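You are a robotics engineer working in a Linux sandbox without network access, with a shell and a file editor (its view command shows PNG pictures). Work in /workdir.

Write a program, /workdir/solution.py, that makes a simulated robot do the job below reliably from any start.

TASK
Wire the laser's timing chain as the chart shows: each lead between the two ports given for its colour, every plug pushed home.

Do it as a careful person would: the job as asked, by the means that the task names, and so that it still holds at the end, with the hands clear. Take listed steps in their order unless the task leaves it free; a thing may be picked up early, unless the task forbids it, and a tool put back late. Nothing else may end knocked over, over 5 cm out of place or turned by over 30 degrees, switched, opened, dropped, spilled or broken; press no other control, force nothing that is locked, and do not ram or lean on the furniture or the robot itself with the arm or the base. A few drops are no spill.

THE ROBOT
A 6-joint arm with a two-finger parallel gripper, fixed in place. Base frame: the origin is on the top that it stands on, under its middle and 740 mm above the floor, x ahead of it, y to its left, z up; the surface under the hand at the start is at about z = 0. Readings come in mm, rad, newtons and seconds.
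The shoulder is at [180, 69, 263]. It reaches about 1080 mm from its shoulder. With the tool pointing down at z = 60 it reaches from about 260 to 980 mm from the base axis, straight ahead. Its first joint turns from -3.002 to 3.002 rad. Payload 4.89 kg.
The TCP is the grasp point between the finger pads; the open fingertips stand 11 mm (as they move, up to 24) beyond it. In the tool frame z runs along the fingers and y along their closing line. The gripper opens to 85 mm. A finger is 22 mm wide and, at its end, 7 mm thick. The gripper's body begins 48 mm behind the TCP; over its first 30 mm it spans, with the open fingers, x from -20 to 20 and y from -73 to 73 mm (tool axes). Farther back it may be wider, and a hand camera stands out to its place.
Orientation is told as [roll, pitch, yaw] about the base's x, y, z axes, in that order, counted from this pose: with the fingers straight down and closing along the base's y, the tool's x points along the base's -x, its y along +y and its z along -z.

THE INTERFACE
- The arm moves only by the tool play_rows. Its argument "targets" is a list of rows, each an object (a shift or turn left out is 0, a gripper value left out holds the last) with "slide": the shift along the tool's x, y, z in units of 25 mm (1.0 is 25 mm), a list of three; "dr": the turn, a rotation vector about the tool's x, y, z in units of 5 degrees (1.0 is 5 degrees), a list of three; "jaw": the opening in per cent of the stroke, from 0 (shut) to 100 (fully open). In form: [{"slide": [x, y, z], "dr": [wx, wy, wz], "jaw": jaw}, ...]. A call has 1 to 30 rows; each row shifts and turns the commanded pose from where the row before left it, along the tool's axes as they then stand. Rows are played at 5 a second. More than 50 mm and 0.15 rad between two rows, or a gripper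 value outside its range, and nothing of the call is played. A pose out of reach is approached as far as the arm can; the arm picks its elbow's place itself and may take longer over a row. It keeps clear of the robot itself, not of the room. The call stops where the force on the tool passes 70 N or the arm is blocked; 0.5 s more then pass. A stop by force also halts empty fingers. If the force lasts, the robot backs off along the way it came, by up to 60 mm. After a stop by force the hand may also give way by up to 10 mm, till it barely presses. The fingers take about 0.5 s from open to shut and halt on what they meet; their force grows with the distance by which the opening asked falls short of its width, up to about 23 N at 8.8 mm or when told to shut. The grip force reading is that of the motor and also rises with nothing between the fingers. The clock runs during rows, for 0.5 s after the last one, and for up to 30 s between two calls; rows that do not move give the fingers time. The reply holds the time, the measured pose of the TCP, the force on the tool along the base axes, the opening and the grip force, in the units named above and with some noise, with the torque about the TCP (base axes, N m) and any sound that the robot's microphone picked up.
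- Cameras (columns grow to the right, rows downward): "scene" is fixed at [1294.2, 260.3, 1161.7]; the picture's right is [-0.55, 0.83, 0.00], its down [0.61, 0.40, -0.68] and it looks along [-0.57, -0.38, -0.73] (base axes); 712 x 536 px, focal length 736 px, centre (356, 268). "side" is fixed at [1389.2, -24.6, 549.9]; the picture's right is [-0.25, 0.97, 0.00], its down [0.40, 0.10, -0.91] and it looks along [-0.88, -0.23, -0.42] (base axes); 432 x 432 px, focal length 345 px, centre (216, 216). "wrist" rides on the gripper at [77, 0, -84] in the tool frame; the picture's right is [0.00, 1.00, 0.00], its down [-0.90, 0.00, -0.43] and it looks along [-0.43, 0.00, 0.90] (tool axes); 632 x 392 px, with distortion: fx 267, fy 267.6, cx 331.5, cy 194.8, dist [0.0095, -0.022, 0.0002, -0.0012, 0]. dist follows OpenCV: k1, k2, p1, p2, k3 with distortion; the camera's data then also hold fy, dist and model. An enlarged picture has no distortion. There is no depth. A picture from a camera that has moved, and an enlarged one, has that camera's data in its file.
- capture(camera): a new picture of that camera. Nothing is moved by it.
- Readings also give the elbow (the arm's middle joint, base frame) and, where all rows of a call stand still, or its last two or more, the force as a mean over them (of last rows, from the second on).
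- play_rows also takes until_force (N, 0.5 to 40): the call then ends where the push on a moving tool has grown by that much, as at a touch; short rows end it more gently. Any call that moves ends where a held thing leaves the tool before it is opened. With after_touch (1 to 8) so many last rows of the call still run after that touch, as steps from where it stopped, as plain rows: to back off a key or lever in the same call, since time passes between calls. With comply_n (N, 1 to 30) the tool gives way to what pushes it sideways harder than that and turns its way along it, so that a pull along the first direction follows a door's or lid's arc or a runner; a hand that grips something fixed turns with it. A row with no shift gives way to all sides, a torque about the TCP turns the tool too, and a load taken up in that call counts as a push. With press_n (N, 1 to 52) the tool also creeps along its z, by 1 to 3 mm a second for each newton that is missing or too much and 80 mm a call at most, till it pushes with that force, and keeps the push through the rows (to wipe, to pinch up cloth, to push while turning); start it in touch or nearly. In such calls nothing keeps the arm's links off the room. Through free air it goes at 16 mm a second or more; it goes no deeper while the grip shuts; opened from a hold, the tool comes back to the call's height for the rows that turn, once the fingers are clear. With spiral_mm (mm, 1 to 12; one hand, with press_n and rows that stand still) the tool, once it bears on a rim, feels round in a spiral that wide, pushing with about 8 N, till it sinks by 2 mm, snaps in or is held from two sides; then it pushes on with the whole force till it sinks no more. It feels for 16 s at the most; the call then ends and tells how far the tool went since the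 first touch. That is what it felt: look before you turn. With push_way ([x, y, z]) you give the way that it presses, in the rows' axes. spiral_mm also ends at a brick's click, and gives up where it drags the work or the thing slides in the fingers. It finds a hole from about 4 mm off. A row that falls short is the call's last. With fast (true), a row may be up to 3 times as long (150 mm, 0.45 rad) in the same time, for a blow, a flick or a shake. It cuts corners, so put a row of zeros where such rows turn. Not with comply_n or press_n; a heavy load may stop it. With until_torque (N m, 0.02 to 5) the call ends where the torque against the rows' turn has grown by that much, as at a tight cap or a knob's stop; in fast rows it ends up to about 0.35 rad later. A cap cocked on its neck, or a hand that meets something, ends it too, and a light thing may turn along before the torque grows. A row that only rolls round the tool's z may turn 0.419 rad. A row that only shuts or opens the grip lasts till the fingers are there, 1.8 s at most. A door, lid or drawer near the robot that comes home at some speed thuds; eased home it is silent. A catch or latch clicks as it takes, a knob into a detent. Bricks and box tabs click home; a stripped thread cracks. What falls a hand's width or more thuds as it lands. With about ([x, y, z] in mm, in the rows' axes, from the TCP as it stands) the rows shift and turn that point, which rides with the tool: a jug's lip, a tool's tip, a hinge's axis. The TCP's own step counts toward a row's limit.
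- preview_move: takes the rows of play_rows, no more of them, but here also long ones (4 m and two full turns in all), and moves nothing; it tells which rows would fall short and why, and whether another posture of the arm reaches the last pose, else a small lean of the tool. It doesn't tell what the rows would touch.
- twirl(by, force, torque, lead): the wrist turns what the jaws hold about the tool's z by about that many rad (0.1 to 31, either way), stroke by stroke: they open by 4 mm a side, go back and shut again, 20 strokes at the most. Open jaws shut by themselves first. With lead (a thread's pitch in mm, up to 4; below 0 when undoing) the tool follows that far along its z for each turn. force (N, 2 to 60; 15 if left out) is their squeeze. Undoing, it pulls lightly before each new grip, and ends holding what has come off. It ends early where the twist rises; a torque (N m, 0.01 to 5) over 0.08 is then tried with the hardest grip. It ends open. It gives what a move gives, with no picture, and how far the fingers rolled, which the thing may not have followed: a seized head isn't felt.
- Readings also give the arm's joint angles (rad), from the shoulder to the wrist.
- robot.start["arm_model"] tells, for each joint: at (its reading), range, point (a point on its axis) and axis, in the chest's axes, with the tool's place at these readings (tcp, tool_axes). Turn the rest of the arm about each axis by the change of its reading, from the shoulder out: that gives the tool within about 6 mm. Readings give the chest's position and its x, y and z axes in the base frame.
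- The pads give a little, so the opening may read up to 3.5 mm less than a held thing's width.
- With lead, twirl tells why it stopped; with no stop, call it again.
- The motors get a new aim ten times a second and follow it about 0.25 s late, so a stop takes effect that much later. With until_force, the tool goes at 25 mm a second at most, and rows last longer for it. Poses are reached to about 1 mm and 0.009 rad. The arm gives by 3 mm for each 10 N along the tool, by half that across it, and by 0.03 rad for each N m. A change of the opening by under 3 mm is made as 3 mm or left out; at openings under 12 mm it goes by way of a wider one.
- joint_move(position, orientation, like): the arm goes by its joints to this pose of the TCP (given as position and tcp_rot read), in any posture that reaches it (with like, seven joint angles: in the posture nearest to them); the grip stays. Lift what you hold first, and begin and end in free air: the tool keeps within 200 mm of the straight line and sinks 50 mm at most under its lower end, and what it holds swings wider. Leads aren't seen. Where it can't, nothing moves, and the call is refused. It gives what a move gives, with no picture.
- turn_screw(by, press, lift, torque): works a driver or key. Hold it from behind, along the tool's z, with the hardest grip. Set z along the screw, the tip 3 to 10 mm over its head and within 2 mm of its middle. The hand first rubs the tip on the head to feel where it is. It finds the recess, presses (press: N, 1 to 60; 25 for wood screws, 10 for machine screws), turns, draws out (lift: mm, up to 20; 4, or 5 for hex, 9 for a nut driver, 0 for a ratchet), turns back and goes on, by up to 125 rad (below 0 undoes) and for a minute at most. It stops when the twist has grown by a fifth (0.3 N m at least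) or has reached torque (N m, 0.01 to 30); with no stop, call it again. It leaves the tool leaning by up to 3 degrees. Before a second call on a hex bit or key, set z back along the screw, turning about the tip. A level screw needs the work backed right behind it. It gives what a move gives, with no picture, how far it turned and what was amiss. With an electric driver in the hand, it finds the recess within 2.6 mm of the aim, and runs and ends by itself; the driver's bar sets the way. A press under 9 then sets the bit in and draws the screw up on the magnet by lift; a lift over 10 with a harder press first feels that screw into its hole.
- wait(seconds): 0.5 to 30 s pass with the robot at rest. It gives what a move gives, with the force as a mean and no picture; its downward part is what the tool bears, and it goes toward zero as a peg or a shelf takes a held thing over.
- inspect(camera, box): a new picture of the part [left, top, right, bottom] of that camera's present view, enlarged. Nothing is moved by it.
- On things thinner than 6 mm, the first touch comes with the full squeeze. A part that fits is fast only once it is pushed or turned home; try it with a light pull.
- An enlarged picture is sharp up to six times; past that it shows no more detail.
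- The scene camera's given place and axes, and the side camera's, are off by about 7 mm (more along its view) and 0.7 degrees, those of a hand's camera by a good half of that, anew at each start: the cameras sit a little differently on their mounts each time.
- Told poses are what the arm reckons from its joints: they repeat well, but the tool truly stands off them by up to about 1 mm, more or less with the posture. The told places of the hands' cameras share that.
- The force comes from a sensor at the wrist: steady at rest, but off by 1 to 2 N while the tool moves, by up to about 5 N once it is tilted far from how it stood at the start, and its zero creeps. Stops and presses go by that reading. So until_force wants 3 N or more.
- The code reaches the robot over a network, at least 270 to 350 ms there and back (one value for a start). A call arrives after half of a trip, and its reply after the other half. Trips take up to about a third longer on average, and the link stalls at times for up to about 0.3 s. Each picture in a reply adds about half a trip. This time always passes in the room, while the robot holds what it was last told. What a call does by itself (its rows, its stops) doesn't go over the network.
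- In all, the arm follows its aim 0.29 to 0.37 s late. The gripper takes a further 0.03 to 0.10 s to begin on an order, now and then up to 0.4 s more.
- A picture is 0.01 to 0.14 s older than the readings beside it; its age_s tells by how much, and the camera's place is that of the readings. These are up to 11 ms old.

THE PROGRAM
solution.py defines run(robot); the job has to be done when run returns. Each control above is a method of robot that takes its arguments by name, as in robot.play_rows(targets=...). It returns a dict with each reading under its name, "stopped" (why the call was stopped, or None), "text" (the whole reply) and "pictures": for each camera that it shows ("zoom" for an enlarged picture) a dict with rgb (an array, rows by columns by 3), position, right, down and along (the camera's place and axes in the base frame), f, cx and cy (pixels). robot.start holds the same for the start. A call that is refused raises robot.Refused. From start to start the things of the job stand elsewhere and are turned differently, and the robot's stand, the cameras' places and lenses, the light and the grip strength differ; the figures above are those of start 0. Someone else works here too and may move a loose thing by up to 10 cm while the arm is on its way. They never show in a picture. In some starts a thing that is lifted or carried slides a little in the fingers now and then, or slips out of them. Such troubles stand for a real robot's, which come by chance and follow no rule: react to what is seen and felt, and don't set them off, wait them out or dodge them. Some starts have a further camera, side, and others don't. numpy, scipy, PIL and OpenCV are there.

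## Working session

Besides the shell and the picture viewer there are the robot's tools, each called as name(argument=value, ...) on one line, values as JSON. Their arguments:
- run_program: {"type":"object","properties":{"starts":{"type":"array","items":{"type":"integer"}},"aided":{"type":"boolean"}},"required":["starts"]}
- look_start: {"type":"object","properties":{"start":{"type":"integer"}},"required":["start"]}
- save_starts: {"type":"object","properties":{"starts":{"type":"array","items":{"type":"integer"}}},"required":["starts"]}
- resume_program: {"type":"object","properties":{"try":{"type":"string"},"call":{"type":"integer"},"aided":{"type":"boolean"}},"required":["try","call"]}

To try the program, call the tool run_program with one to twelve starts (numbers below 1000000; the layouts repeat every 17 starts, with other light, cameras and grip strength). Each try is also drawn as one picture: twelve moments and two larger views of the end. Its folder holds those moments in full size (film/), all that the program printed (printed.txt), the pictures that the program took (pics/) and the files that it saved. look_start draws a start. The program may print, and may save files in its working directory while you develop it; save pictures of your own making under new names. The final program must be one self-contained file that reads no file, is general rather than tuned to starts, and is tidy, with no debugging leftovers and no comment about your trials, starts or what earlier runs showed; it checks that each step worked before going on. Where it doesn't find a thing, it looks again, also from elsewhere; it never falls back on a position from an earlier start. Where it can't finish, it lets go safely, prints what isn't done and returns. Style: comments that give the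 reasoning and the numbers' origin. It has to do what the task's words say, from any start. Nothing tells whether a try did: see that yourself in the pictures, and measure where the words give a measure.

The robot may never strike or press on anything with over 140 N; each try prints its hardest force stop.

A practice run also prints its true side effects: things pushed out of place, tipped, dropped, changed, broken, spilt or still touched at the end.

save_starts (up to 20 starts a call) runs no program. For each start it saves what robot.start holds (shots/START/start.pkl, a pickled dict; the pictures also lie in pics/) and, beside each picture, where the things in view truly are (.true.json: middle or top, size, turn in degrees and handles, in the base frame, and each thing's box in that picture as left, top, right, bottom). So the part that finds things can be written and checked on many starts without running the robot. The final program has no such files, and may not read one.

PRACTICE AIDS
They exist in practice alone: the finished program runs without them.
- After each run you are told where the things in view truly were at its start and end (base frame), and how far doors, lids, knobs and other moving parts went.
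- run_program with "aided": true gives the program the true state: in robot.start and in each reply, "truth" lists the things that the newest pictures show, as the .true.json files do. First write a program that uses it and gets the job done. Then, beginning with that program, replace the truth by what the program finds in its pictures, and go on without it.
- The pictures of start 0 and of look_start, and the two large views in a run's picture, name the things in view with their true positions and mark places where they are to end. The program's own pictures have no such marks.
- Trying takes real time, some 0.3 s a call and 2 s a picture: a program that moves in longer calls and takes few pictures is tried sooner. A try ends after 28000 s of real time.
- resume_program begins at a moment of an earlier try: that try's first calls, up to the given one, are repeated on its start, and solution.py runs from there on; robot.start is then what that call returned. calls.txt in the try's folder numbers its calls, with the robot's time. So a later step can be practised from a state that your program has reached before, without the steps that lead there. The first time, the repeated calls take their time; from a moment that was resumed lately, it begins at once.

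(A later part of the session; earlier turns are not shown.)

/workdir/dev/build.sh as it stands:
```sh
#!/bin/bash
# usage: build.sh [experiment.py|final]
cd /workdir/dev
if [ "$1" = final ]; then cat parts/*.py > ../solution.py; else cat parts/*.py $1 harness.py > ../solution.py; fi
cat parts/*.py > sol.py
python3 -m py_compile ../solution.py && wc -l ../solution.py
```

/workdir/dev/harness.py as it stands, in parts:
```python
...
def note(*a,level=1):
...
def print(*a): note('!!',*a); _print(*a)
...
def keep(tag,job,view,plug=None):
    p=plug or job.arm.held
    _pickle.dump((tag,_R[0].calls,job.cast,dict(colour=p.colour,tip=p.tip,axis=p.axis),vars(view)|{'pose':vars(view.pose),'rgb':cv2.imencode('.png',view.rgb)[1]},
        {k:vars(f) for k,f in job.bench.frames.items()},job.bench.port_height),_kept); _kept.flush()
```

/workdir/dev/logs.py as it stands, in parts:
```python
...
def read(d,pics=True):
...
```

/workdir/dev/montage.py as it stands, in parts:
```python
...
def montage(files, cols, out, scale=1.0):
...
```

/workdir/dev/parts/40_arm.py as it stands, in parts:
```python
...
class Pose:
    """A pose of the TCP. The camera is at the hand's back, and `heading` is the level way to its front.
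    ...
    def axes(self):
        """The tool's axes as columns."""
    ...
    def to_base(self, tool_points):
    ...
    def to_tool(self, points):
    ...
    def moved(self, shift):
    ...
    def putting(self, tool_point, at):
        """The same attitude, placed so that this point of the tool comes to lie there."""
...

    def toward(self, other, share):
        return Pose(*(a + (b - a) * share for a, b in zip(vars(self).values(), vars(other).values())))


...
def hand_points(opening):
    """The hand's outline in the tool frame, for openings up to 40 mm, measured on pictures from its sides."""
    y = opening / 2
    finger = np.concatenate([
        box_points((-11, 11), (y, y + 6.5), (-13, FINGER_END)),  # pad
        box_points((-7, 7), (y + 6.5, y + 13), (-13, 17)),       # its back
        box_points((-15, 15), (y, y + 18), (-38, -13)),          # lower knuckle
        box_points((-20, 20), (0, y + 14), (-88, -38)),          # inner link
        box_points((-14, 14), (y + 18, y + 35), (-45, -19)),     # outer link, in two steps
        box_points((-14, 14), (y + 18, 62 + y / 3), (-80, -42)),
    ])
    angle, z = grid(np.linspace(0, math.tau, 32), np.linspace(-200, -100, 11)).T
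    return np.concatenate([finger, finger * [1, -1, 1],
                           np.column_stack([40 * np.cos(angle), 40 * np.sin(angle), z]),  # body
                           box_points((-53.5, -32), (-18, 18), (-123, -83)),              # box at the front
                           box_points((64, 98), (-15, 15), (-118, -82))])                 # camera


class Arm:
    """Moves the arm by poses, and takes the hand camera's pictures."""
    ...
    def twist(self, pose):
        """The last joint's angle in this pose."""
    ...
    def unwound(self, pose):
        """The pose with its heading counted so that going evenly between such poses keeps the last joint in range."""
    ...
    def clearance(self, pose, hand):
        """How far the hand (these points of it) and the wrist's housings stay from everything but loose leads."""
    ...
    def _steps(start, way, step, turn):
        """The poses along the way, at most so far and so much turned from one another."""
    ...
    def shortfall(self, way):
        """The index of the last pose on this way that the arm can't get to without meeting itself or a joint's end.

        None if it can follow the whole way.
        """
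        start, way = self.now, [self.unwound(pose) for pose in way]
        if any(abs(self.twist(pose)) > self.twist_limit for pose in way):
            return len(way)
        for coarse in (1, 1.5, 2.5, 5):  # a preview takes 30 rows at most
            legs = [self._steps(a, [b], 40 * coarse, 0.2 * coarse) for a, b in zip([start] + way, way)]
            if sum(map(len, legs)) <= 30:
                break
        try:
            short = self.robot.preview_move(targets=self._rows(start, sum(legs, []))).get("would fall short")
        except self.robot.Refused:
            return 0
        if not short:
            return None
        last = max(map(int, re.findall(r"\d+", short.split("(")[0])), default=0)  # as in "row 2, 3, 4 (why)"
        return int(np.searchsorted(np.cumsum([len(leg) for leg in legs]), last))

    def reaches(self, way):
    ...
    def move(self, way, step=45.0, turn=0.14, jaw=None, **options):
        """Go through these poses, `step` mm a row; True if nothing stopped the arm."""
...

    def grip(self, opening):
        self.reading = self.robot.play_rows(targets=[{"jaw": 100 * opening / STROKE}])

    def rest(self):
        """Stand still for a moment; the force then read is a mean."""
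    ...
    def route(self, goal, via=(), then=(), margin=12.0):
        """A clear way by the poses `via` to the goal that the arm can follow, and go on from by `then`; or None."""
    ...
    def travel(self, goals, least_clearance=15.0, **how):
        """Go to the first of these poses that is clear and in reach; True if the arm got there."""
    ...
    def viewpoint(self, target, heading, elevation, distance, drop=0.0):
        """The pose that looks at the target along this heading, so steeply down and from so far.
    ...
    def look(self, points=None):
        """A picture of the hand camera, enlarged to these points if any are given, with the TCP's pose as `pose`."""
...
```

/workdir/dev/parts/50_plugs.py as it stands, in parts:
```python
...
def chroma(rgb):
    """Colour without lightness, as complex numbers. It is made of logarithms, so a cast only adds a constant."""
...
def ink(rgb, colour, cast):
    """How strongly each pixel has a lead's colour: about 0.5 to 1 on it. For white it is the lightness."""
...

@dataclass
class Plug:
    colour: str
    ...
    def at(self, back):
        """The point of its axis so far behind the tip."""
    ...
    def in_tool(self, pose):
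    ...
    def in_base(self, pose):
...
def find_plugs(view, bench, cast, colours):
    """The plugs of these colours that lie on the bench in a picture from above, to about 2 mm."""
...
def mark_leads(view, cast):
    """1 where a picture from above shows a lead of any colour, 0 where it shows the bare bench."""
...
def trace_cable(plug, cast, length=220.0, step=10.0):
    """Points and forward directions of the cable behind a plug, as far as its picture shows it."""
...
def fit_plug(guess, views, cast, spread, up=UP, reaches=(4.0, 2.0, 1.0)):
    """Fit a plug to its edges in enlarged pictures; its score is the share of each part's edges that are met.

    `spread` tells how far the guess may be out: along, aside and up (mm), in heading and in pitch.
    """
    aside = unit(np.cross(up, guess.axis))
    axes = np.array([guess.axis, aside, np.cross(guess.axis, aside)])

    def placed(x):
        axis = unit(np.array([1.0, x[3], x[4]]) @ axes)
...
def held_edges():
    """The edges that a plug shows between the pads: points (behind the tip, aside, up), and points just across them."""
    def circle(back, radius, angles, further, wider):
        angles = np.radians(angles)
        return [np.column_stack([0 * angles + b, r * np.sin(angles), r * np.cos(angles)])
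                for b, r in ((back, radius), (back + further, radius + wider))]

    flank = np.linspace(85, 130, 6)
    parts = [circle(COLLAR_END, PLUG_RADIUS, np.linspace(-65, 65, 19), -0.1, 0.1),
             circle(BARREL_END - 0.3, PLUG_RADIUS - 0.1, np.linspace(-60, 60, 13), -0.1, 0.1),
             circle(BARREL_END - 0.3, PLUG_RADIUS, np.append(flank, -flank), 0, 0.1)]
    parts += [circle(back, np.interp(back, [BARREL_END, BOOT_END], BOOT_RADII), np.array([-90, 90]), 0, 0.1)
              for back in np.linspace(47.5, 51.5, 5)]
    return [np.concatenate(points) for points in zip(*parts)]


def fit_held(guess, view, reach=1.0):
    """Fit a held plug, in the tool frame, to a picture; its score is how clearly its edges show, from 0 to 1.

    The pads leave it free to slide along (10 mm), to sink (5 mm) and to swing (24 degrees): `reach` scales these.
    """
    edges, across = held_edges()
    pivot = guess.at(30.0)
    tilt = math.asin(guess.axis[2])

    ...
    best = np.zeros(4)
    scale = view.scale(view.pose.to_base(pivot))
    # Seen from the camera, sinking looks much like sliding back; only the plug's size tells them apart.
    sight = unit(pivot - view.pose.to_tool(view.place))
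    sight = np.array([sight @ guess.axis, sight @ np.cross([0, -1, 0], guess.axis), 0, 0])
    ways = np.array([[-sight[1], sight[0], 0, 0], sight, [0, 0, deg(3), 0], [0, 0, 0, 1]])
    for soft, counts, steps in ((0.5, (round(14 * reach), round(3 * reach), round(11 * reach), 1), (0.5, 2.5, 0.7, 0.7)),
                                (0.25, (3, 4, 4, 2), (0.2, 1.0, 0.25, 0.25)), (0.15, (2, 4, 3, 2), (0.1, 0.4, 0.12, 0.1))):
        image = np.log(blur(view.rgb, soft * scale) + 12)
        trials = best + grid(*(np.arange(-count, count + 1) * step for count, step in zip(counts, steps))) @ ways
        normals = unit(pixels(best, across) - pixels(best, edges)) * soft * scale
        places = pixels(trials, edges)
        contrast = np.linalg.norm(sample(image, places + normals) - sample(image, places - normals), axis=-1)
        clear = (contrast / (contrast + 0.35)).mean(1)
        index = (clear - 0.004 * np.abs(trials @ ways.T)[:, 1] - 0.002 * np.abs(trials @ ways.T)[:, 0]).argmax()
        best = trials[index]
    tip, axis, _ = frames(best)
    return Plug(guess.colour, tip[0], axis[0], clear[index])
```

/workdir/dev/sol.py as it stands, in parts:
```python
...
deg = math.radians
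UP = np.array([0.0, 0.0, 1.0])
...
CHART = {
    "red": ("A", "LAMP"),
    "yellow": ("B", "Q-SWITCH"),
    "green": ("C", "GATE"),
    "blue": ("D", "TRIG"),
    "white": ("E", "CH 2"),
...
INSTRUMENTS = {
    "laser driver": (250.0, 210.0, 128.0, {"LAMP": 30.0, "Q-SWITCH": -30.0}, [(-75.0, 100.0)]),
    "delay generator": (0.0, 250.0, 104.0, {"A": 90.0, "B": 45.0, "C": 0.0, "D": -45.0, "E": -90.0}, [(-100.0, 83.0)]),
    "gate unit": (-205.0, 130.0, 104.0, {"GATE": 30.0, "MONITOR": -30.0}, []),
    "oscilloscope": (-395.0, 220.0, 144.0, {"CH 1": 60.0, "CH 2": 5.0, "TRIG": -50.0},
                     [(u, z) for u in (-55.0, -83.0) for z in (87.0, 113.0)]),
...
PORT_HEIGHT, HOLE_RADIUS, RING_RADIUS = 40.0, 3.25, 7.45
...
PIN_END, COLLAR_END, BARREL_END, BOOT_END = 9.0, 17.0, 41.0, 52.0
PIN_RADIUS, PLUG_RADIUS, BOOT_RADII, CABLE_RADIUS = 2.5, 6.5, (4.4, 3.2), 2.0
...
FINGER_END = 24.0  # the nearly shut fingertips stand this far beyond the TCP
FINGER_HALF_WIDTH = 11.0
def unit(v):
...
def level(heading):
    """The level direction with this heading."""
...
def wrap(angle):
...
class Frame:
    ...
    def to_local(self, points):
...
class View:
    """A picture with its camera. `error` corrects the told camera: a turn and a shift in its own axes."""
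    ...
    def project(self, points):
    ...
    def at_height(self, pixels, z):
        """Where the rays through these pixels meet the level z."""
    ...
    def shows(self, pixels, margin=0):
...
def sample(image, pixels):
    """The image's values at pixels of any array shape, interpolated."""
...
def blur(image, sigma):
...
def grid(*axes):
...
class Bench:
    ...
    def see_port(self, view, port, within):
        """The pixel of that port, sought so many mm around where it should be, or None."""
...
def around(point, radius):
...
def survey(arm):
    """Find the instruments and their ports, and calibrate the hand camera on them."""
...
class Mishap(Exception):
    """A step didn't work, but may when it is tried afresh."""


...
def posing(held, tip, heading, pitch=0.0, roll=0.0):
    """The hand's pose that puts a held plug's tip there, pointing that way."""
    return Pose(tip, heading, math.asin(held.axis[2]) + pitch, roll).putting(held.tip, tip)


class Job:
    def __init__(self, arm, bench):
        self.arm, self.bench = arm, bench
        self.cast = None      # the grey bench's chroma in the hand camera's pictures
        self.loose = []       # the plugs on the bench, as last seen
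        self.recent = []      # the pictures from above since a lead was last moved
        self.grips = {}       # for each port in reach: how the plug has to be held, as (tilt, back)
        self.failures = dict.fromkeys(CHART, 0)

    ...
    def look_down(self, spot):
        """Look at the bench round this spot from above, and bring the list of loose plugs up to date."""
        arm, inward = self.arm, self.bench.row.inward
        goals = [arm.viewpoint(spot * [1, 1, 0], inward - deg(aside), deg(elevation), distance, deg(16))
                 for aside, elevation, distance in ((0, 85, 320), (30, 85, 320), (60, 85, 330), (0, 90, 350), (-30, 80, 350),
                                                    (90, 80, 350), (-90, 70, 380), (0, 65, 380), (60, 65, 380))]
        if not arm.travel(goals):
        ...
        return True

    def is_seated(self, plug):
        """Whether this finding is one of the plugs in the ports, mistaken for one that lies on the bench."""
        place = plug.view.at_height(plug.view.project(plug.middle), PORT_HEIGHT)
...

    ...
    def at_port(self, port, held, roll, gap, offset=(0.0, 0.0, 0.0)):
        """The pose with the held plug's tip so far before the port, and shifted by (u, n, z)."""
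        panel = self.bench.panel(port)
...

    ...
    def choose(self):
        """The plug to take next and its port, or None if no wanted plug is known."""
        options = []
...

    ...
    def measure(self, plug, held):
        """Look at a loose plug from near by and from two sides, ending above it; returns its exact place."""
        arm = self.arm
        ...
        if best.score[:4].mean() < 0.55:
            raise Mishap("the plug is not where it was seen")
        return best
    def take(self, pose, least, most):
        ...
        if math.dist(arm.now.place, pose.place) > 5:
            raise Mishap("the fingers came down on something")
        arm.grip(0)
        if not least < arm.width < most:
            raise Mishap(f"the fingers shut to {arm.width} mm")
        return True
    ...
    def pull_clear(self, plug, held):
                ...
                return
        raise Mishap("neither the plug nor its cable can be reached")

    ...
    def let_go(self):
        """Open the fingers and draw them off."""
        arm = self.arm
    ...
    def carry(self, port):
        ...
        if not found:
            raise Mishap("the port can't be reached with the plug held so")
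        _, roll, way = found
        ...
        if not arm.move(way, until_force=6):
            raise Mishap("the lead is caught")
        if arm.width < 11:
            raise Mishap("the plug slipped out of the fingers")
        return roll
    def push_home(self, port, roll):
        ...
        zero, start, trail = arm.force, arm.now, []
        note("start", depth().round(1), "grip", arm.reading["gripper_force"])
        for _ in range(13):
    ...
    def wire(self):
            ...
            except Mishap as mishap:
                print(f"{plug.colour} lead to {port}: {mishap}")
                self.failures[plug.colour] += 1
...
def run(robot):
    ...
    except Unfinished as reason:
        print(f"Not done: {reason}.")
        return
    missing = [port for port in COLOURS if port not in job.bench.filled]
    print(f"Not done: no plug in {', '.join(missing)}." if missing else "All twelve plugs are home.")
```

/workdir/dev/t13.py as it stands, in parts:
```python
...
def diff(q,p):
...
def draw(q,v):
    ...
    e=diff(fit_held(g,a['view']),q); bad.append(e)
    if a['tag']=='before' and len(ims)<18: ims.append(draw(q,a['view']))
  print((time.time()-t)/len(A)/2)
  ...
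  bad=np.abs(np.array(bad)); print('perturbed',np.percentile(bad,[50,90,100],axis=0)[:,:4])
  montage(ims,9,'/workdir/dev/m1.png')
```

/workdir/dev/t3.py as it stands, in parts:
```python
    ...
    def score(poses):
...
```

View /workdir/dev/m1.png

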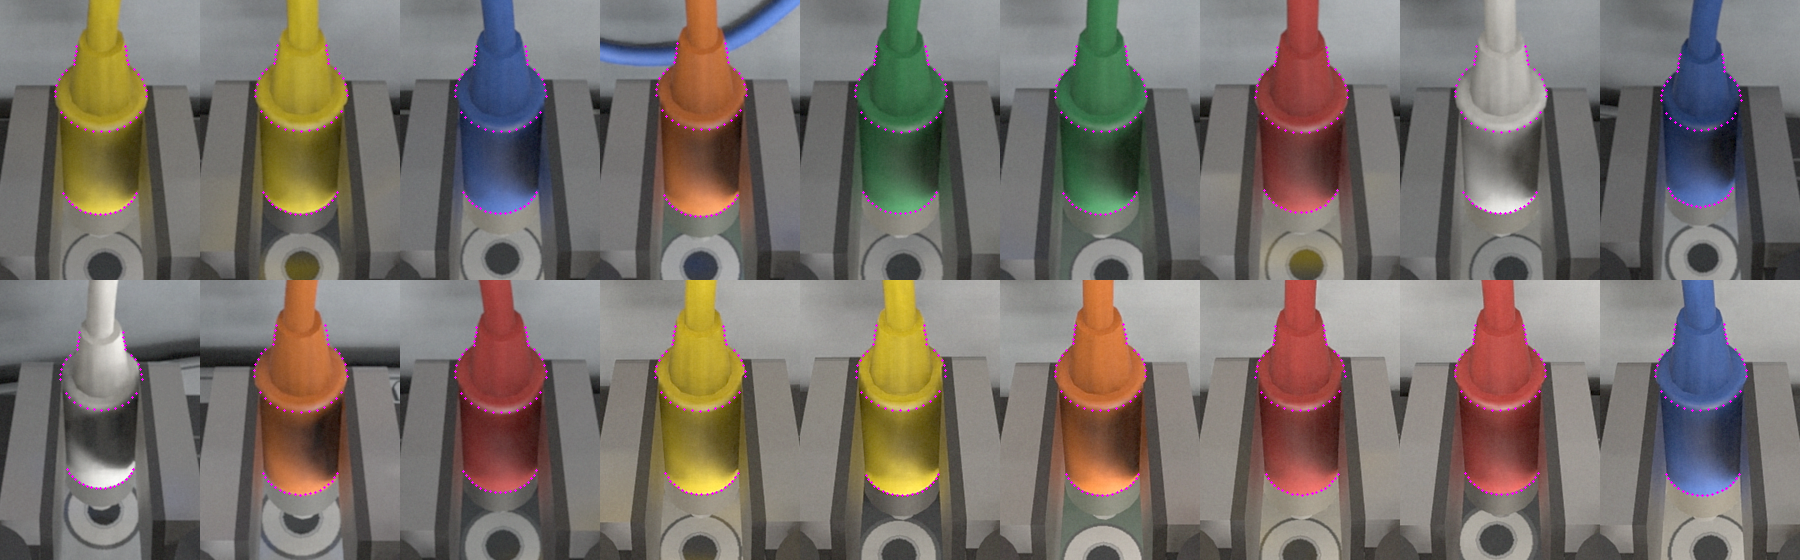

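```bash
cd /workdir/dev; python3 - <<'EOF'
p='parts/50_plugs.py'; s=open(p).read()
s=s.replace("circle(BARREL_END - 0.3, PLUG_RADIUS, np.append(flank, -flank), 0, 0.1)]","circle(BARREL_END - 0.4, PLUG_RADIUS - 0.12, np.append(flank, -flank), 0, 0.1)]")
s=s.replace("circle(BARREL_END - 0.3, PLUG_RADIUS - 0.1, np.linspace(-60, 60, 13)","circle(BARREL_END - 0.4, PLUG_RADIUS - 0.12, np.linspace(-60, 60, 13)")
s=s.replace("np.interp(back, [BARREL_END, BOOT_END], BOOT_RADII), np.array([-90, 90])","np.interp(back, [BARREL_END, BOOT_END], BOOT_RADII) - 0.1, np.array([-90, 90])")
open(p,'w').write(s)
s=open('t13.py').read()
s=s.replace("    if a['tag']=='before' and len(ims)<18: ims.append(draw(q,a['view']))","    if np.abs(e[:2]).max()>2: ims+=[draw(q,a['view']),draw(fit_held(g,a['view']),a['view'])]; print(diff(g,q),e)")
s=s.replace("  montage(ims,9","  if ims: montage(ims,9")
open('t13.py','w').write(s)
EOF
./build.sh empty.py; python3 t13.py
```

```text
1407 ../solution.py
[-3.93 -2.89  0.6  10.33  0.  ] [-2.57  1.05 -0.2   0.82  0.45]
[  3.59   6.14   0.55 -10.75   0.  ] [ 2.46 -1.    0.1  -0.64  0.48]
[-7.45 -4.26  0.55 15.39  0.  ] [ -8.93 -10.53   1.25  31.59   0.41]
[  1.92   6.04  -0.45 -14.37   0.  ] [ 2.29 -0.97  0.1  -0.81  0.53]
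[-2.86  0.1  -0.55  4.58  0.  ] [-3.37 -8.62  0.   29.54  0.43]
[ 2.81 -3.73 -0.45  9.69  0.  ] [  2.07 -10.77   0.1   27.84   0.44]
[-0.01 -3.13 -0.35 10.71  0.  ] [  1.01 -10.47  -0.05  28.5    0.47]
0.12852655735212504
020_start0 [ 0.2  -0.18 -0.65  0.81  0.53] [1.03 0.71 0.07 1.27 0.05] 0.44
020_start1 [ 0.81 -0.24  0.49  1.06  0.55] [1.23 0.62 0.07 0.94 0.05] 0.46
020_start3 [-0.02 -0.2   0.24  1.22  0.56] [1.   0.63 0.07 0.85 0.06] 0.42
before [ 0.69 -0.53 -0.01  1.26  0.57] [0.96 0.46 0.51 0.69 0.04] 0.49
grip [ 0.35 -0.37  0.    1.28  0.5 ] [1.35 0.57 0.51 1.08 0.05] 0.42
pushed [0.01 0.3  0.   0.49 0.56] [0.99 0.62 0.51 1.17 0.04] 0.49
blue [ 1.08 -0.22  0.01  0.8   0.51] [1.56 0.51 0.55 0.99 0.04] 0.44
green [ 0.68 -0.55 -0.01  0.98  0.5 ] [1.04 0.57 0.48 0.7  0.04] 0.42
orange [ 0.    0.16 -0.18  0.58  0.54] [0.34 0.48 0.54 1.13 0.05] 0.44
red [-0.36 -0.19  0.07  1.75  0.55] [0.81 0.71 0.48 0.85 0.03] 0.49
white [0.6  0.15 0.   0.21 0.55] [0.92 0.65 0.5  1.05 0.04] 0.49
yellow [ 0.11 -0.4   0.04  1.45  0.6 ] [1.08 0.64 0.49 0.9  0.03] 0.54
perturbed [[ 0.39  0.15  0.    0.21]
 [ 1.19  0.53  0.1   0.66]
 [ 8.93 10.77  1.25 31.59]]
```

```bash
cd /workdir/dev; python3 - <<'EOF'
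p='parts/50_plugs.py'; s=open(p).read()
s=s.replace("def fit_held(guess, view, reach=1.0):","def fit_held(guess, view, cast, reach=1.0):")
s=s.replace('''        image = np.log(blur(view.rgb, soft * scale) + 12)
''','''        rgb = blur(view.rgb, soft * scale)
        image = np.dstack([np.log(rgb + 12), ink(rgb, guess.colour, cast)])
''')
s=s.replace('''        contrast = np.linalg.norm(sample(image, places + normals) - sample(image, places - normals), axis=-1)
''','''        fall = sample(image, places - normals) - sample(image, places + normals)
        # Light and shade vary, so any change counts; but at the collar it has to be the lead's colour that ends.
        contrast = np.where(edges[:, 0] == COLLAR_END, 2 * np.maximum(fall[..., 3], 0), np.linalg.norm(fall[..., :3], axis=-1))
''')
s=s.replace("circle(BARREL_END - 0.4, PLUG_RADIUS - 0.12, np.linspace(-60, 60, 13)","circle(BARREL_END - 0.1, PLUG_RADIUS - 0.3, np.linspace(-60, 60, 13)")
s=s.replace("circle(BARREL_END - 0.4, PLUG_RADIUS - 0.12, np.append","circle(BARREL_END - 0.2, PLUG_RADIUS - 0.12, np.append")
open(p,'w').write(s)
s=open('t13.py').read()
s=s.replace("a['view'])","a['view'],a['cast'])").replace("draw(q,a['view'],a['cast'])","draw(q,a['view'])").replace("a['cast']),a['view'],a['cast'])]","a['cast']),a['view'])]")
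open('t13.py','w').write(s)
EOF
./build.sh empty.py; python3 t13.py
```

```text
1410 ../solution.py
[  3.38   6.42   0.55 -11.5    0.  ] [ 2.41 -0.85  0.1  -1.    0.49]
[  1.72   6.59  -0.45 -15.48   0.  ] [ 2.52 -0.82 -0.1  -1.14  0.58]
[ 3.35 -3.43 -0.45  8.55  0.  ] [  2.26 -10.62   0.1   27.45   0.43]
[ 0.58 -2.65 -0.35  9.21  0.  ] [  1.22 -10.3   -0.05  28.11   0.41]
0.21338666099862955
020_start0 [-0.08 -0.25 -0.63  1.58  0.57] [1.03 0.72 0.05 1.23 0.05] 0.46
020_start1 [ 0.37 -0.24  0.49  1.89  0.59] [0.9  0.6  0.07 0.95 0.05] 0.47
020_start3 [-0.29 -0.24  0.26  2.01  0.6 ] [1.01 0.71 0.07 0.84 0.07] 0.41
before [ 0.36 -0.51  0.    1.96  0.62] [0.67 0.45 0.5  0.66 0.04] 0.49
grip [ 0.06 -0.51 -0.    2.17  0.54] [1.16 0.57 0.5  1.09 0.06] 0.41
pushed [-0.35  0.28  0.03  1.29  0.61] [1.03 0.66 0.51 1.13 0.04] 0.53
blue [ 0.56 -0.25  0.01  1.73  0.56] [1.09 0.37 0.52 1.03 0.05] 0.48
green [ 0.38 -0.7   0.02  1.9   0.54] [0.99 0.64 0.46 0.67 0.07] 0.41
orange [-0.1   0.11 -0.16  1.17  0.59] [0.58 0.57 0.54 1.18 0.04] 0.5
red [-0.55 -0.2   0.07  2.4   0.62] [0.86 0.77 0.49 0.8  0.04] 0.54
white [0.26 0.05 0.01 1.08 0.56] [0.87 0.64 0.49 1.07 0.04] 0.49
yellow [-0.35 -0.33  0.06  2.23  0.64] [1.04 0.66 0.5  0.89 0.02] 0.6
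perturbed [[ 0.38  0.12  0.    0.2 ]
 [ 1.09  0.4   0.1   0.68]
 [ 2.52 10.62  0.2  28.11]]
```

```bash
cd /workdir/dev; python3 - <<'EOF'
p='parts/50_plugs.py'; s=open(p).read()
s=s.replace("circle(BARREL_END - 0.1, PLUG_RADIUS - 0.3, np.linspace(-60, 60, 13)","circle(BARREL_END - 0.5, PLUG_RADIUS - 0.12, np.linspace(-60, 60, 13)")
s=s.replace("circle(BARREL_END - 0.2, PLUG_RADIUS - 0.12, np.append","circle(BARREL_END - 0.5, PLUG_RADIUS - 0.12, np.append")
s=s.replace("index = (clear - 0.004 * np.abs(trials @ ways.T)[:, 1] - 0.002 * np.abs(trials @ ways.T)[:, 0]).argmax()",
"index = (clear - np.abs(trials @ np.linalg.inv(ways)) @ [0.002, 0.006, 0.005, 0]).argmax()  # the least slip wins a tie")
s=s.replace("@dataclass\nclass Plug","@dataclass(eq=False)\nclass Plug")
open(p,'w').write(s)

p='parts/40_arm.py'; s=open(p).read()
s=s.replace('''        """The index of the last pose on this way that the arm can't get to without meeting itself or a joint's end.

        None if it can follow the whole way.
        """''','''        """How many of these poses lie at or before the last place where the arm would meet itself or a joint's end.

        None if it can follow the whole way.
        """''')
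s=s.replace("return int(np.searchsorted(np.cumsum([len(leg) for leg in legs]), last))",'return int(np.searchsorted(np.cumsum([len(leg) for leg in legs]), last, side="right"))')
s=s.replace('''    def grip(self, opening):''','''    def feel_along(self, way, limit):
        """Go through these poses unless something holds the hand back by `limit`; True if it got to the end."""
        steps = self._steps(self.now, [self.unwound(pose) for pose in way], 20.0, 0.14)
        while True:
            start = self.now
            if self.move(steps, until_force=limit):
                return True
            # The sensor's zero wanders as the hand tilts. Such a stop doesn't come again at once, a real one does.
            now = self.now
            if not self.reading["stopped"] or start.apart(now) < 12:
                return False
            nearest = int(np.argmin([now.apart(pose) for pose in steps]))
            steps = steps[min(nearest + 1, len(steps) - 1):]

    def grip(self, opening):''')
s=s.replace('''    def toward(self, other, share):''','''    def apart(self, other):
        """A distance between poses, in which a turn counts by how far it takes the camera."""
        return math.dist(self.place, other.place) + 100 * abs(self.heading - other.heading)

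    def toward(self, other, share):''')
open(p,'w').write(s)
EOF
cat > parts/70_job.py <<'EOF'
# ------------------------------------------------------------------------------------------------ the job

OPEN = 24.0  # the opening for taking a plug: 5 mm of play a side, and little room needed beside it
OPEN_HAND = hand_points(OPEN)
CORNER = np.array([FINGER_HALF_WIDTH, 0.0, FINGER_END])  # the fingers' lowest edge while the hand leans back
DEEP = PLUG_RADIUS - 1.0                       # that edge goes so far below a plug's axis: to 1 mm over the bench,
SHALLOW = PLUG_RADIUS - 2 * CABLE_RADIUS - 0.1  # or just over the cables that lie on it
SNAG = 6.0  # a seated plug comes out at 8.5 N, so no lead is pulled harder than this
MOST_TRIES = 10  # failures allowed for each lead
COLOURS = {port: colour for colour, ports in CHART.items() for port in ports}
# Places (u, n) before the row to look down on when a plug is missing, the likeliest first, and how steeply.
LOOKOUTS = [(-130, 130, 85), (70, 130, 85), (70, 300, 85), (-130, 300, 85), (-60, 40, 60), (200, 50, 60), (-280, 50, 65),
            (270, 200, 85), (-330, 130, 85), (-30, 450, 85), (220, 400, 85), (-200, 160, 65), (20, 200, 65)]


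class Mishap(Exception):
    """A step didn't work, but may when it is tried afresh."""


@dataclass(frozen=True)
class Hold:
    """A way to hold a plug: the hand leans back by `tilt`; its lowest edge is `back` behind the tip, `sink` under it."""
    tilt: float
    back: float
    sink: float

    @property
    def cost(self):
        """How far it is from the firmest hold, which has 17 mm of the barrel between the pads."""
        return abs(self.tilt - 20) / 7 + abs(self.back - 38) / 5 + 2 * (self.sink < DEEP)

    def plug(self, colour):
        """The plug so held, in the tool frame."""
        axis = np.array([-math.cos(deg(self.tilt)), 0.0, math.sin(deg(self.tilt))])
        return Plug(colour, CORNER + self.sink * np.cross([0, -1, 0], axis) + self.back * axis, axis)


HOLDS = sorted([Hold(tilt, back, DEEP) for tilt in (20, 16, 12) for back in (38, 44, 50)]
               + [Hold(tilt, back, DEEP) for tilt in (27, 35) for back in (32, 38)]
               + [Hold(12, back, SHALLOW) for back in (39, 44)], key=lambda hold: hold.cost)


def posing(held, tip, heading, pitch=0.0, roll=0.0):
    """The hand's pose that puts a held plug's tip there, pointing that way."""
    return Pose(tip, heading, math.asin(held.axis[2]) + pitch, roll).putting(held.tip, tip)


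def swung(pose, centre, angle):
    """The pose turned about the vertical through this centre."""
    return replace(pose, place=centre + Rotation.from_rotvec(angle * UP).apply(pose.place - centre),
                   heading=pose.heading + angle)


class Job:
    def __init__(self, arm, bench):
        self.arm, self.bench = arm, bench
        self.cast = None    # the grey bench's chroma in the hand camera's pictures
        self.loose = []     # the plugs on the bench, as last seen
        self.views = []     # the pictures from above, the newest first
        self.recent = []    # those taken since a lead was last touched
        self.docks = {}     # (port, hold): the hand's pose with the plug home, or None if it can't get there
        self.waits = {}     # port: the ports that its plug would shut off
        self.failures = dict.fromkeys(CHART, 0)
        self.awkward = set()  # the leads whose last plug couldn't be taken as it lay

    # ---- finding plugs

    def look_down(self, spot, elevation=85):
        """Look at the bench round this spot from above, and bring the list of loose plugs up to date."""
        arm, inward = self.arm, self.bench.row.inward
        goals = [arm.viewpoint(spot * [1, 1, 0], inward - deg(aside), deg(elevation + steeper), distance, deg(16))
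                 for aside, steeper, distance in ((0, 0, 320), (30, 0, 320), (60, 0, 330), (0, 5, 350), (-30, -5, 350),
                                                  (90, -5, 350), (-90, -15, 380), (0, -20, 380), (60, -20, 380))]
        if not arm.travel(goals):
            return
        # This part of the picture is free of the fingers.
        view = View(arm.robot.inspect(camera="wrist", box=[150, 0, 512, 225])["pictures"]["zoom"], arm.camera_error)
        if self.cast is None:
            tints = chroma(view.rgb)
            self.cast = np.median(tints.real) + 1j * np.median(tints.imag)
        view.leads = mark_leads(view, self.cast)
        self.views.insert(0, view)
        self.recent.append(view)
        keep("down", self, view)
        found = [plug for plug in find_plugs(view, self.bench, self.cast, CHART)
                 if plug.score > 0.7 and not self.is_seated(plug)]
        unseen = [plug for plug in self.loose if not view.shows(view.project(plug.at([-5, 70])), 10).all()
                  and all(math.dist(plug.middle, other.middle) > 11 for other in found)]
        # A lead has two plugs: new findings count before old ones.
        plugs = found + sorted(unseen, key=lambda plug: plug.view not in self.recent)
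        self.loose = [plug for colour, ports in CHART.items()
                      for plug in [plug for plug in plugs if plug.colour == colour][:len(set(ports) - self.bench.filled)]]

    def is_seated(self, plug):
        """Whether this finding is one of the plugs in the ports, mistaken for one that lies on the bench."""
        place = plug.view.at_height(plug.view.project(plug.middle), PORT_HEIGHT)
        return any(math.dist(place, self.seated(port).middle) < 15
                   and (COLOURS[port] == plug.colour or plug.colour == "white") for port in self.bench.filled)

    def seated(self, port):
        normal = self.bench.panel(port).axes[1]
        return Plug(COLOURS[port], self.bench.port(port) - normal * PIN_END, -normal)

    def crowding(self, corner, direction):
        """How much of the leads lies where the fingers would come down either side of this place, from 0 to 1."""
        along, across, z = grid(np.arange(-4, 17, 2.0), [-19, -16, -13, -10.5, 10.5, 13, 16, 19], [PLUG_RADIUS]).T
        points = corner * [1, 1, 0] + np.outer(along, direction) + np.outer(across, np.cross(UP, direction)) + np.outer(z, UP)
        for view in self.views:
            if view.shows(pixels := view.project(points)).all():
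                return sample(view.leads, pixels).mean()
        return 0.05

    def is_free(self, plug, hold):
        """Whether the other leads leave the fingers room to take the plug so."""
        if hold.sink == DEEP:
            return self.crowding(plug.at(hold.back), plug.axis) < 0.03
        # Cables on the bench pass under a shallow hold, but other plugs and a cable across the barrel don't.
        span = np.arange(hold.back - 22, hold.back + 5, 2.0)
        fingers = np.concatenate([plug.at(span) + across * np.cross(UP, plug.axis) for across in (-15, 15)])
        for other in self.loose:
            if other is not plug and np.linalg.norm(fingers[:, None] - other.at(np.arange(12, 45, 4.0)), axis=2).min() < 11:
                return False
        tints = chroma(sample(blur(plug.view.rgb, 1.0), plug.view.project(plug.at(span[span > COLLAR_END + 2]))))
        return np.abs(tints - np.median(tints.real) - 1j * np.median(tints.imag)).max() < 0.4

    # ---- planning

    def at_port(self, port, held, roll, gap, offset=(0.0, 0.0, 0.0)):
        """The pose with the held plug's tip so far before the port, and shifted by (u, n, z)."""
        panel = self.bench.panel(port)
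        return posing(held, self.bench.port(port) + np.add(offset, [0, gap, 0]) @ panel.axes, panel.inward, roll=roll)

    def way_to(self, port, held, via=()):
        """A way that ends with the held plug just before this port, from where it can be pushed home; or None."""
        arm = self.arm
        # Where the robot's own base leaves little room, the hand rolls aside and comes in along the panel.
        rolls = (0, -10, -20, -30, -40, -50, -60, 10, 20)
        entries = ((0, 16, (0, 50, 25)), (1.5, 8, (90, 15, 25)), (4, 3, (90, 10, 15)))  # (cost, gap, coming from)
        for roll, (_, gap, offset) in sorted(itertools.product(rolls, entries), key=lambda o: abs(o[0]) / 10 + o[1][0]):
            home, before, entry = (self.at_port(port, held, deg(roll), *where)
                                   for where in ((-PIN_END,), (gap,), (gap, offset)))
            if all(arm.clearance(pose, OPEN_HAND) >= 3 for pose in (home, entry, entry.toward(before, 0.5))):
                way = arm.route(entry, via, then=[before, home])
                if way:
                    return way + [before]
        return None

    def dock(self, port, hold):
        if (port, hold) not in self.docks:
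            held = hold.plug(COLOURS[port])
            way = self.way_to(port, held)
            self.docks[port, hold] = way and self.at_port(port, held, way[-1].roll, -PIN_END)
        return self.docks[port, hold]

    def plan_order(self):
        """Find the ports that the hand can get at, and those that it needs their neighbours' room for."""
        homes = {port: next(filter(None, (self.dock(port, hold) for hold in HOLDS)), None) for port in COLOURS}
        self.waits = {port: set() for port, home in homes.items() if home}
        for port, other in itertools.permutations(self.waits, 2):
            plug = self.seated(other).at(np.arange(PIN_END, BOOT_END + 30, 5))
            if np.linalg.norm(homes[port].to_base(OPEN_HAND)[:, None] - plug, axis=2).min() < PLUG_RADIUS + 6 \
                    or (homes[port].roll and self.bench.owner[port] == self.bench.owner[other] and homes[other].roll > homes[port].roll):
                if other not in self.waits[port]:
                    self.waits[other].add(port)
        note("rolls", {port: home and round(math.degrees(home.roll)) for port, home in homes.items() if not home or home.roll},
             {port: waits for port, waits in self.waits.items() if waits})

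    def wanted(self, port):
        return port in self.waits and port not in self.bench.filled and self.failures[COLOURS[port]] < MOST_TRIES

    def open_ports(self, colour):
        """The ports to fill now. A lead isn't begun while its other end would have to lie about and get buried."""
        ports = list(filter(self.wanted, CHART[colour]))
        return [] if any(self.wanted(other) for port in ports for other in self.waits[port]) else ports

    def grasps(self, plug, hold):
        """The poses in which the open hand can take this plug so, the best first."""
        arm, held = self.arm, hold.plug(plug.colour)
        straight = posing(held, plug.tip + UP * max(PLUG_RADIUS - plug.middle[2], 0), plug.heading, plug.pitch)
        # The shutting fingers turn a plug by a few degrees; that helps at the last joint's end and beside a panel.
        for yaw in (0, 7, -7, 14, -14):
            pose = swung(straight, plug.at(hold.back - 7), deg(yaw))
            if abs(arm.twist(pose)) < arm.twist_limit - deg(1) \
                    and all(arm.clearance(pose.moved(UP * up), OPEN_HAND) >= 4 for up in (0, 20, 40, 65)):
                yield pose

    def holds(self, plug, port):
        """The holds in which this plug can be taken where it lies, as far as known, and brought to this port."""
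        return (hold for hold in HOLDS if self.docks.get((port, hold), True)
                and self.is_free(plug, hold) and any(self.grasps(plug, hold)))

    def choose(self):
        """The plug to take next and its port, or None if no wanted plug is known."""
        options = []
        for plug in self.loose:
            mates = [other for other in self.loose if other.colour == plug.colour and other is not plug]
            for port in self.open_ports(plug.colour):
                hold, place = next(self.holds(plug, port), None), self.bench.port(port)
                # Plugs near the panels come first, as wired leads would cover them; a begun lead is finished.
                cost = self.bench.distance(plug.tip) + 0.2 * math.dist(plug.tip, place) + (15 * hold.cost if hold else 300) \
                    - 600 * any(other in self.bench.filled for other in CHART[plug.colour]) \
                    + 80 * self.failures[plug.colour]
                for mate in mates:
                    # A lead is a springy hairpin. Unless the move opens it, it drives the other plug under this one.
                    side = np.cross(UP, plug.axis + mate.axis + 1e-3)
                    opening = (place - mate.tip) @ unit(side) * np.sign((plug.middle - mate.middle) @ side)
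                    cost += 1.5 * np.clip(90 - opening, 0, 200) * (math.dist(plug.tip, mate.tip) < 130)
                options.append((cost, plug, port))
        return min(options, key=lambda option: option[0])[1:] if options else None

    # ---- taking plugs

    def measure(self, plug, hold):
        """Look at a loose plug from near by and from two sides, ending above it; returns its exact place."""
        arm = self.arm
        above = [pose.moved(UP * 65) for pose in itertools.islice(self.grasps(plug, hold), 3)]
        views = []
        for shifts in ((50, -50, 30, -30), (0,)):
            if arm.travel([pose.moved(pose.axes[:, 1] * shift) for pose in above for shift in shifts],
                          least_clearance=4, jaw=OPEN):
                views.append(arm.look([around(plug.at(5), 14), around(plug.at(50), 14)]))
        if not views:
            return None
        # The plug may be propped up on cables, or have been found the wrong way round.
        pixel = plug.view.project(plug.middle)
        best = None
        for height, way in ((0, 1), (0, -1), (5, 1), (10, 1), (16, 1)):
            middle = plug.view.at_height(pixel, PLUG_RADIUS + height)
            guess = replace(plug, tip=middle + way * (plug.tip - plug.middle), axis=way * plug.axis)
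            fitted = fit_plug(guess, views, self.cast, np.array([4, 3, 1.0 + height / 4, deg(6), deg(3 + height)]))
            if best is None or fitted.score.sum() > best.score.sum():
                best = fitted
            if best.score[:4].min() > 0.7:
                break
        note("  measured", best.middle.round(1), round(math.degrees(best.pitch), 1), len(views), best.score)
        if best.score[:4].mean() < 0.55:
            self.loose.remove(plug)
            raise Mishap("the plug is not where it was seen")
        return best

    def take(self, pose, least, most):
        """Come down on a thing and shut the fingers on it, which has to be that thick; False if it is out of reach."""
        arm = self.arm
        way = arm.route(pose.moved(UP * 45), then=[pose], margin=4)
        if not way:
            return False
        arm.move(way, jaw=OPEN)
        self.recent = []
        arm.move([pose], until_force=6)
        if math.dist(arm.now.place, pose.place) > 4.5:
            raise Mishap("the fingers came down on something")
        arm.grip(0)
        if not least < arm.width < most:
            raise Mishap(f"the fingers shut to {arm.width} mm")
        return True

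    def pick(self, plug, port):
        """Take a loose plug for this port; False if the hand can't get at it."""
        arm = self.arm
        hold = next((hold for hold in self.holds(plug, port) if self.dock(port, hold)), None)
        exact = hold and self.measure(plug, hold)
        note("  hold", hold)
        self.awkward.add(plug.colour)
        for pose in self.grasps(exact, hold) if exact else ():
            if self.take(pose, 11.0, 14.5):
                # The pads centre the plug and line it up; the rest of its place in the hand stays as it lay.
                lying = exact.in_tool(arm.now)
                axis = unit(lying.axis * [1, 0, 1])
                arm.held = Plug(plug.colour, lying.at(31.0) * [1, 0, 1] + 31.0 * axis, axis)
                self.awkward.remove(plug.colour)
                return True
        return False

    def lay_out(self, plug, port):
        """Take a plug that the hand can't get at by its cable, and lay it down in the open."""
        arm, trace = self.arm, trace_cable(plug, self.cast)
        options = []
        for index, (place, direction) in enumerate(trace[1:], 1):
            crowding = self.crowding(place - 6 * direction, direction)
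            for flip, tilt in itertools.product((0, math.pi), (0, 15)):
                pose = Pose(place, math.atan2(direction[1], direction[0]) + flip, deg(tilt))
                pose = pose.putting(CORNER, place * [1, 1, 0] + UP * 0.7 - 8 * level(pose.heading))
                if abs(arm.twist(pose)) < arm.twist_limit - deg(5) \
                        and all(arm.clearance(pose.moved(UP * up), OPEN_HAND) >= 6 for up in (0, 20, 45)):
                    options.append((index + 150 * crowding + tilt / 10 + flip / 2, index, arm.unwound(pose)))
        for _, index, pose in sorted(options, key=lambda option: option[0])[:10]:
            # The hairpin's bend is about 280 mm behind a tip.
            bend = trace[-1][0] - trace[-1][1] * (280 - BOOT_END - 10 * len(trace))
            way = self.way_out(plug, port, pose, trace[index][1], bend)
            if way and self.take(pose, 1.0, 6.5):
                note("  laying", pose.place.round(), "to", way[-1].place.round(), round(math.degrees(wrap(way[-1].heading - pose.heading))), arm.width)
                done = arm.feel_along(way, SNAG)
                self.loose = [plug.in_tool(pose).in_base(arm.now) if other is plug else other for other in self.loose]
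                self.awkward.discard(plug.colour)
                if not done:
                    raise Mishap("the lead is caught")
                return self.let_go()
        raise Mishap("neither the plug nor its cable can be reached")

    def way_out(self, plug, port, pose, direction, bend):
        """The way for a hand that holds the plug's cable in this pose, to where the plug will lie free; or None.

        A leg that is only drawn back springs forward again. Swung aside about the bend, it stays.
        """
        arm, held, options = self.arm, HOLDS[0].plug(plug.colour), []
        fixed = [self.bench.port(other) for other in CHART[plug.colour] if other in self.bench.filled]
        for angle, shorter in grid([-100, -75, -55, -40, -25, 25, 40, 55, 75, 100], [0, 40]):
            goal = swung(pose.moved(-shorter * direction), bend, deg(angle))
            laid = plug.in_tool(pose).in_base(goal)
            u, n, _ = self.bench.row.to_local(laid.tip)
            grasp = posing(held, laid.tip, laid.heading)
            room = min(self.bench.distance(laid.tip), 2 * arm.clearance(grasp, OPEN_HAND) + 60, 140)
            # The leads lay within these bounds to begin with, so the bench reaches that far; they are 550 mm long.
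            if -400 < u < 400 and n < 420 and room > 70 and all(math.dist(laid.tip, place) < 420 for place in fixed):
                crowding = np.mean([self.crowding(laid.at(38.0) + shift, laid.axis) for shift in grid([-12, 0, 12], [-12, 0, 12], [0])])
                opening = min([math.dist(laid.tip, place) for place in fixed] + [200])
                options.append((abs(abs(angle) - 50) / 25 + shorter / 40 - room / 25 - opening / 50 + 15 * crowding
                                + math.dist(laid.tip, self.bench.port(port)) / 300, angle, goal, grasp))
        for _, angle, goal, grasp in sorted(options, key=lambda option: option[0])[:6]:
            # Draw the plug out from under what lies on it, then lift it over the other leads.
            drawn = pose.moved(-60 * direction + 5 * UP)
            way = [drawn, drawn.moved(55 * UP), swung(drawn, bend, deg(angle) / 2).moved(60 * UP), goal.moved(55 * UP), goal.moved(2 * UP)]
            if all(arm.clearance(a.toward(b, share), OPEN_HAND) >= 4 for a, b in zip([pose] + way, way) for share in (0.5, 1)) \
                    and np.ptp([arm.unwound(step).heading - step.heading for step in [pose] + way]) < 1 \
                    and arm.route(pose.moved(UP * 45), then=[pose] + way + [grasp], margin=4):
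                return way
        return None

    def let_go(self):
        """Open the fingers and draw them off."""
        arm = self.arm
        arm.grip(OPEN)
        arm.held = None
        now = arm.now
        back, off = -level(now.heading), now.moved(-25 * now.axes[:, 2])
        ways = [[off, off.moved(shift)] for shift in (40 * UP + 10 * back, 40 * UP, 15 * UP + 60 * self.bench.row.axes[0])]
        ways += [[now.moved(65 * UP)], [now.moved(-22 * now.axes[:, 2] - 5 * back)]]
        least = min(arm.clearance(now, OPEN_HAND) - 1, 3)
        for way in ways:
            if all(arm.clearance(pose, OPEN_HAND) >= least for pose in way) and arm.reaches(way):
                arm.move(way, step=15)
                return

    def put_down(self):
        """Lower whatever the fingers hold onto the bench, away from the panels, and let go."""
        arm = self.arm
        if arm.width > 1 and arm.width < OPEN - 3:
            now = arm.now
            clear = max(110 - self.bench.row.to_local(now.place)[1], 0) * self.bench.row.axes[1]
            for shift in (clear, clear + 100 * self.bench.row.axes[0], 0 * clear):
                over = replace(now, roll=0.0).moved(shift)
                down = over.moved(UP * (5 - over.to_base(CORNER)[2]))
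                if over.place[2] > down.place[2] + 10 and arm.clearance(down, OPEN_HAND) > 4 and arm.reaches([over, down]):
                    arm.feel_along([over, down], SNAG)
                    break
        self.let_go()

    # ---- plugging in

    def carry(self, port, lift):
        """Bring the held plug to just before its port."""
        arm = self.arm
        way = self.way_to(port, arm.held, via=[arm.now.moved(lift)])
        if not way:
            raise Mishap("the port can't be reached with the plug held so")
        if not arm.feel_along(way, SNAG):
            raise Mishap("the lead is caught")

    def see_held(self):
        """Bring the held plug's place in the hand up to date; returns the picture."""
        arm = self.arm
        if arm.width < 11:
            raise Mishap("the plug slipped out of the fingers")
        view = arm.look(around(arm.now.to_base([-16, 0, 27]), 26))
        keep("before", self, view)
        seen = fit_held(arm.held, view, self.cast)
        note("  held", ((seen.tip - arm.held.tip) @ np.array([arm.held.axis, [0, 1, 0], np.cross([0, -1, 0], arm.held.axis)]).T).round(1),
             round(math.degrees(math.asin(seen.axis[2]) - math.asin(arm.held.axis[2])), 1), round(seen.score, 2), arm.width, arm.reading["gripper_force"])
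        if seen.score < 0.36:
            raise Mishap("the plug has slid out of line in the fingers")
        arm.held = seen
        return view

    def port_offset(self, view, port):
        """How far (u, n, z) this picture shows the port from its surveyed place, going by its neighbours too."""
        bench, panel, offsets = self.bench, self.bench.panel(port), []
        for other in INSTRUMENTS[bench.owner[port]][3].keys() - bench.filled:
            place = bench.port(other)
            pixel = bench.see_port(view, other, 4) if view.shows(view.project(place), 25) else None
            if pixel is not None:
                ray = view.ray(pixel)
                offsets.append((view.place - ray * panel.to_local(view.place)[1] / (ray @ panel.axes[1]) - place) @ panel.axes.T)
        note("  ports", np.round(offsets, 1).tolist())
        return np.median(offsets + [np.zeros(3)] * (len(offsets) % 2 == 0), axis=0)

    def push(self, port):
        """Push the held plug on, step by step. Returns whether it went home, and the tip's n at the first touch.

        In its port a plug gives by 3 mm while the force grows to 11 N, snaps in at 15 N, and is home 7.6 mm after the
        first touch. Beside the port it doesn't give.
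        """
        arm, panel = self.arm, self.bench.panel(port)
        arm.rest()
        zero, step = arm.force, 1.7
        depths, forces = [panel.to_local(arm.now.to_base(arm.held.tip))[1]], [0.0]
        home, touch = False, None
        while depths[-1] > -PIN_END - 5 and forces[-1] < 24 and len(depths) < 24:
            # Two rows that stand still make the force a mean.
            arm.reading = arm.robot.play_rows(targets=[{"slide": (-panel.axes[1] @ arm.now.axes * step / 25).tolist()}, {}, {}])
            depths.append(panel.to_local(arm.now.to_base(arm.held.tip))[1])
            forces.append((arm.force - zero) @ panel.axes[1])
            if touch is None and forces[-1] > 3.5:
                touch = depths[-1] if forces[-1] - forces[-2] > 4 else np.interp(3.5, forces[-2:], depths[-2:])
            if touch is not None:
                home = touch - depths[-1] > 5.8 and forces[-1] > 14 and depths[-2] - depths[-1] < 0.8
                if home or (forces[-1] > 12 and touch - depths[-1] < 1.2):
                    break
        note("  push", home, " ".join(f"{d:.1f}/{f:.0f}" for d, f in zip(depths, forces)), ((arm.force - zero) @ panel.axes.T).round())
        # The arm gives by 0.3 mm for each newton: take that back.
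        arm.move([arm.now.moved(panel.axes[1] * 0.27 * max(forces[-1], 0))])
        return home, touch

    def plug_in(self, port):
        """Carry the held plug to its port and push it home."""
        arm, panel = self.arm, self.bench.panel(port)
        self.carry(port, 55 * UP)
        planned = arm.held
        view = self.see_held()
        if math.dist(planned.tip, arm.held.tip) > 3.5 or planned.axis @ arm.held.axis < math.cos(deg(5)):
            self.carry(port, 3 * panel.axes[1])
            view = self.see_held()
        roll, offset = arm.now.roll, self.port_offset(view, port)
        # The port's mouth draws the pin in from 2 mm off.
        for aside, up in ((0, 0), (0, 0), (0, 2.2), (0, -2.2), (2.2, 0), (-2.2, 0)):
            arm.move([self.at_port(port, arm.held, roll, 3, offset + [aside, 0, up])], until_force=SNAG)
            home, touch = self.push(port)
            if home:
                return
            arm.move([arm.now.moved(panel.axes[1] * max(4 - panel.to_local(arm.now.to_base(arm.held.tip))[1], 4))])
            view = self.see_held()
            if touch is not None:
                # The touch tells how far along the line of sight the plug is, which a picture tells least well.
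                sight = unit(arm.held.tip - view.pose.to_tool(view.place)) * [1, 0, 1]
                arm.held = replace(arm.held, tip=arm.held.tip + sight * np.clip(touch / (sight @ arm.held.axis), -4, 4))
        raise Mishap("the plug doesn't go into the port")

    def sits(self, port):
        """Whether the hand camera, from where it is, sees the plug home in this port."""
        guess = self.seated(port)
        view = self.arm.look([around(guess.at(5), 14), around(guess.at(50), 14)])
        keep("seated", self, view, guess)
        plug = fit_plug(guess, [view], self.cast, np.array([4, 1, 0.4, deg(2), deg(1)]))
        offset = (plug.tip - guess.tip) @ self.bench.panel(port).axes.T
        note("  sits", port, offset.round(1), plug.score)
        return abs(offset[1]) < 2.5 and plug.score[:4].mean() > 0.5

    def confirm(self, port, from_here=False):
        """Whether the plug is home; cables may hide it, so it is looked at from several sides."""
        if from_here and self.sits(port):
            return True
        arm, middle, inward = self.arm, self.seated(port).middle, self.bench.panel(port).inward
        for aside, elevation in ((0, 62), (-35, 55), (-65, 50), (25, 60)):
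            if arm.travel([arm.viewpoint(middle, inward + deg(aside), deg(elevation), distance, deg(8))
                           for distance in (200, 250, 300)], least_clearance=10) and self.sits(port):
                return True
        return False

    def connect(self, plug, port):
        if plug.colour in self.awkward or not self.pick(plug, port):
            self.failures[plug.colour] += 0.5
            return self.lay_out(plug, port)
        self.loose.remove(plug)
        self.plug_in(port)
        self.let_go()
        self.bench.filled.add(port)
        if not self.confirm(port, from_here=True):
            self.bench.filled.remove(port)
            raise Mishap("the plug doesn't stay in its port")

    def wire(self):
        """Fill the ports that can be filled."""
        row = self.bench.row
        unsearched = list(LOOKOUTS)
        while any(map(self.open_ports, CHART)):
            choice = self.choose()
            begun = [colour for colour in CHART if len(self.open_ports(colour)) == 1]
            missing = not choice or any(all(plug.colour != colour for plug in self.loose) for colour in begun)
            if missing and unsearched:
                u, n, elevation = unsearched.pop(0)
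                self.look_down(row.to_base([u, n, 0]), elevation)
                continue
            if not choice:
                return
            plug, port = choice
            if plug.view not in self.recent:
                self.look_down(plug.at(60.0))
                self.loose = [other for other in self.loose if other is not plug]
                continue
            note("==", plug.colour, port, row.to_local(plug.middle)[:2].round(), round(math.degrees(wrap(plug.heading - row.inward))), round(plug.score, 2))
            try:
                self.connect(plug, port)
            except Mishap as mishap:
                print(f"{plug.colour} lead to {port}: {mishap}")
                self.failures[plug.colour] += 1
                self.recent = []
                self.put_down()
            unsearched = list(LOOKOUTS)

    def run(self):
        self.arm.grip(OPEN)
        for u, n, elevation in LOOKOUTS[:4]:
            self.look_down(self.bench.row.to_base([u, n, 0]), elevation)
        self.plan_order()
        for _ in range(3):
            self.wire()
            # Work on one lead may have pulled another's plug out.
            lost = {port for port in COLOURS if port in self.bench.filled and not self.confirm(port)}
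            self.bench.filled -= lost
            if not lost:
                return


def run(robot):
    arm = Arm(robot)
    try:
        job = Job(arm, survey(arm))
        job.run()
    except Unfinished as reason:
        print(f"Not done: {reason}.")
        return
    missing = [port for port in COLOURS if port not in job.bench.filled]
    print(f"Not done: no plug in {', '.join(missing)}." if missing else "All twelve plugs are home.")
EOF
python3 - <<'EOF'
p='/workdir/dev/harness.py'; s=open(p).read()
s=s.replace("    p=plug or job.arm.held\n","    p=plug or job.arm.held or Plug('red',UP,UP)\n")
s=s.replace("vars(view)|{'pose':vars(view.pose),'rgb':cv2.imencode('.png',view.rgb)[1]}","vars(view)|{'leads':None,'filled':set(job.bench.filled),'pose':vars(getattr(view,'pose',job.arm.now)),'rgb':cv2.imencode('.webp',view.rgb,[cv2.IMWRITE_WEBP_QUALITY, 101 if tag!='down' else 100])[1]}")
open(p,'w').write(s)
EOF
./build.sh empty.py; df -h /workdir | tail -1; du -sh ../runs/020_start0
```

```text
1589 ../solution.py
/dev/vda        252G  2.2G   79G   3% /
68M	../runs/020_start0
```

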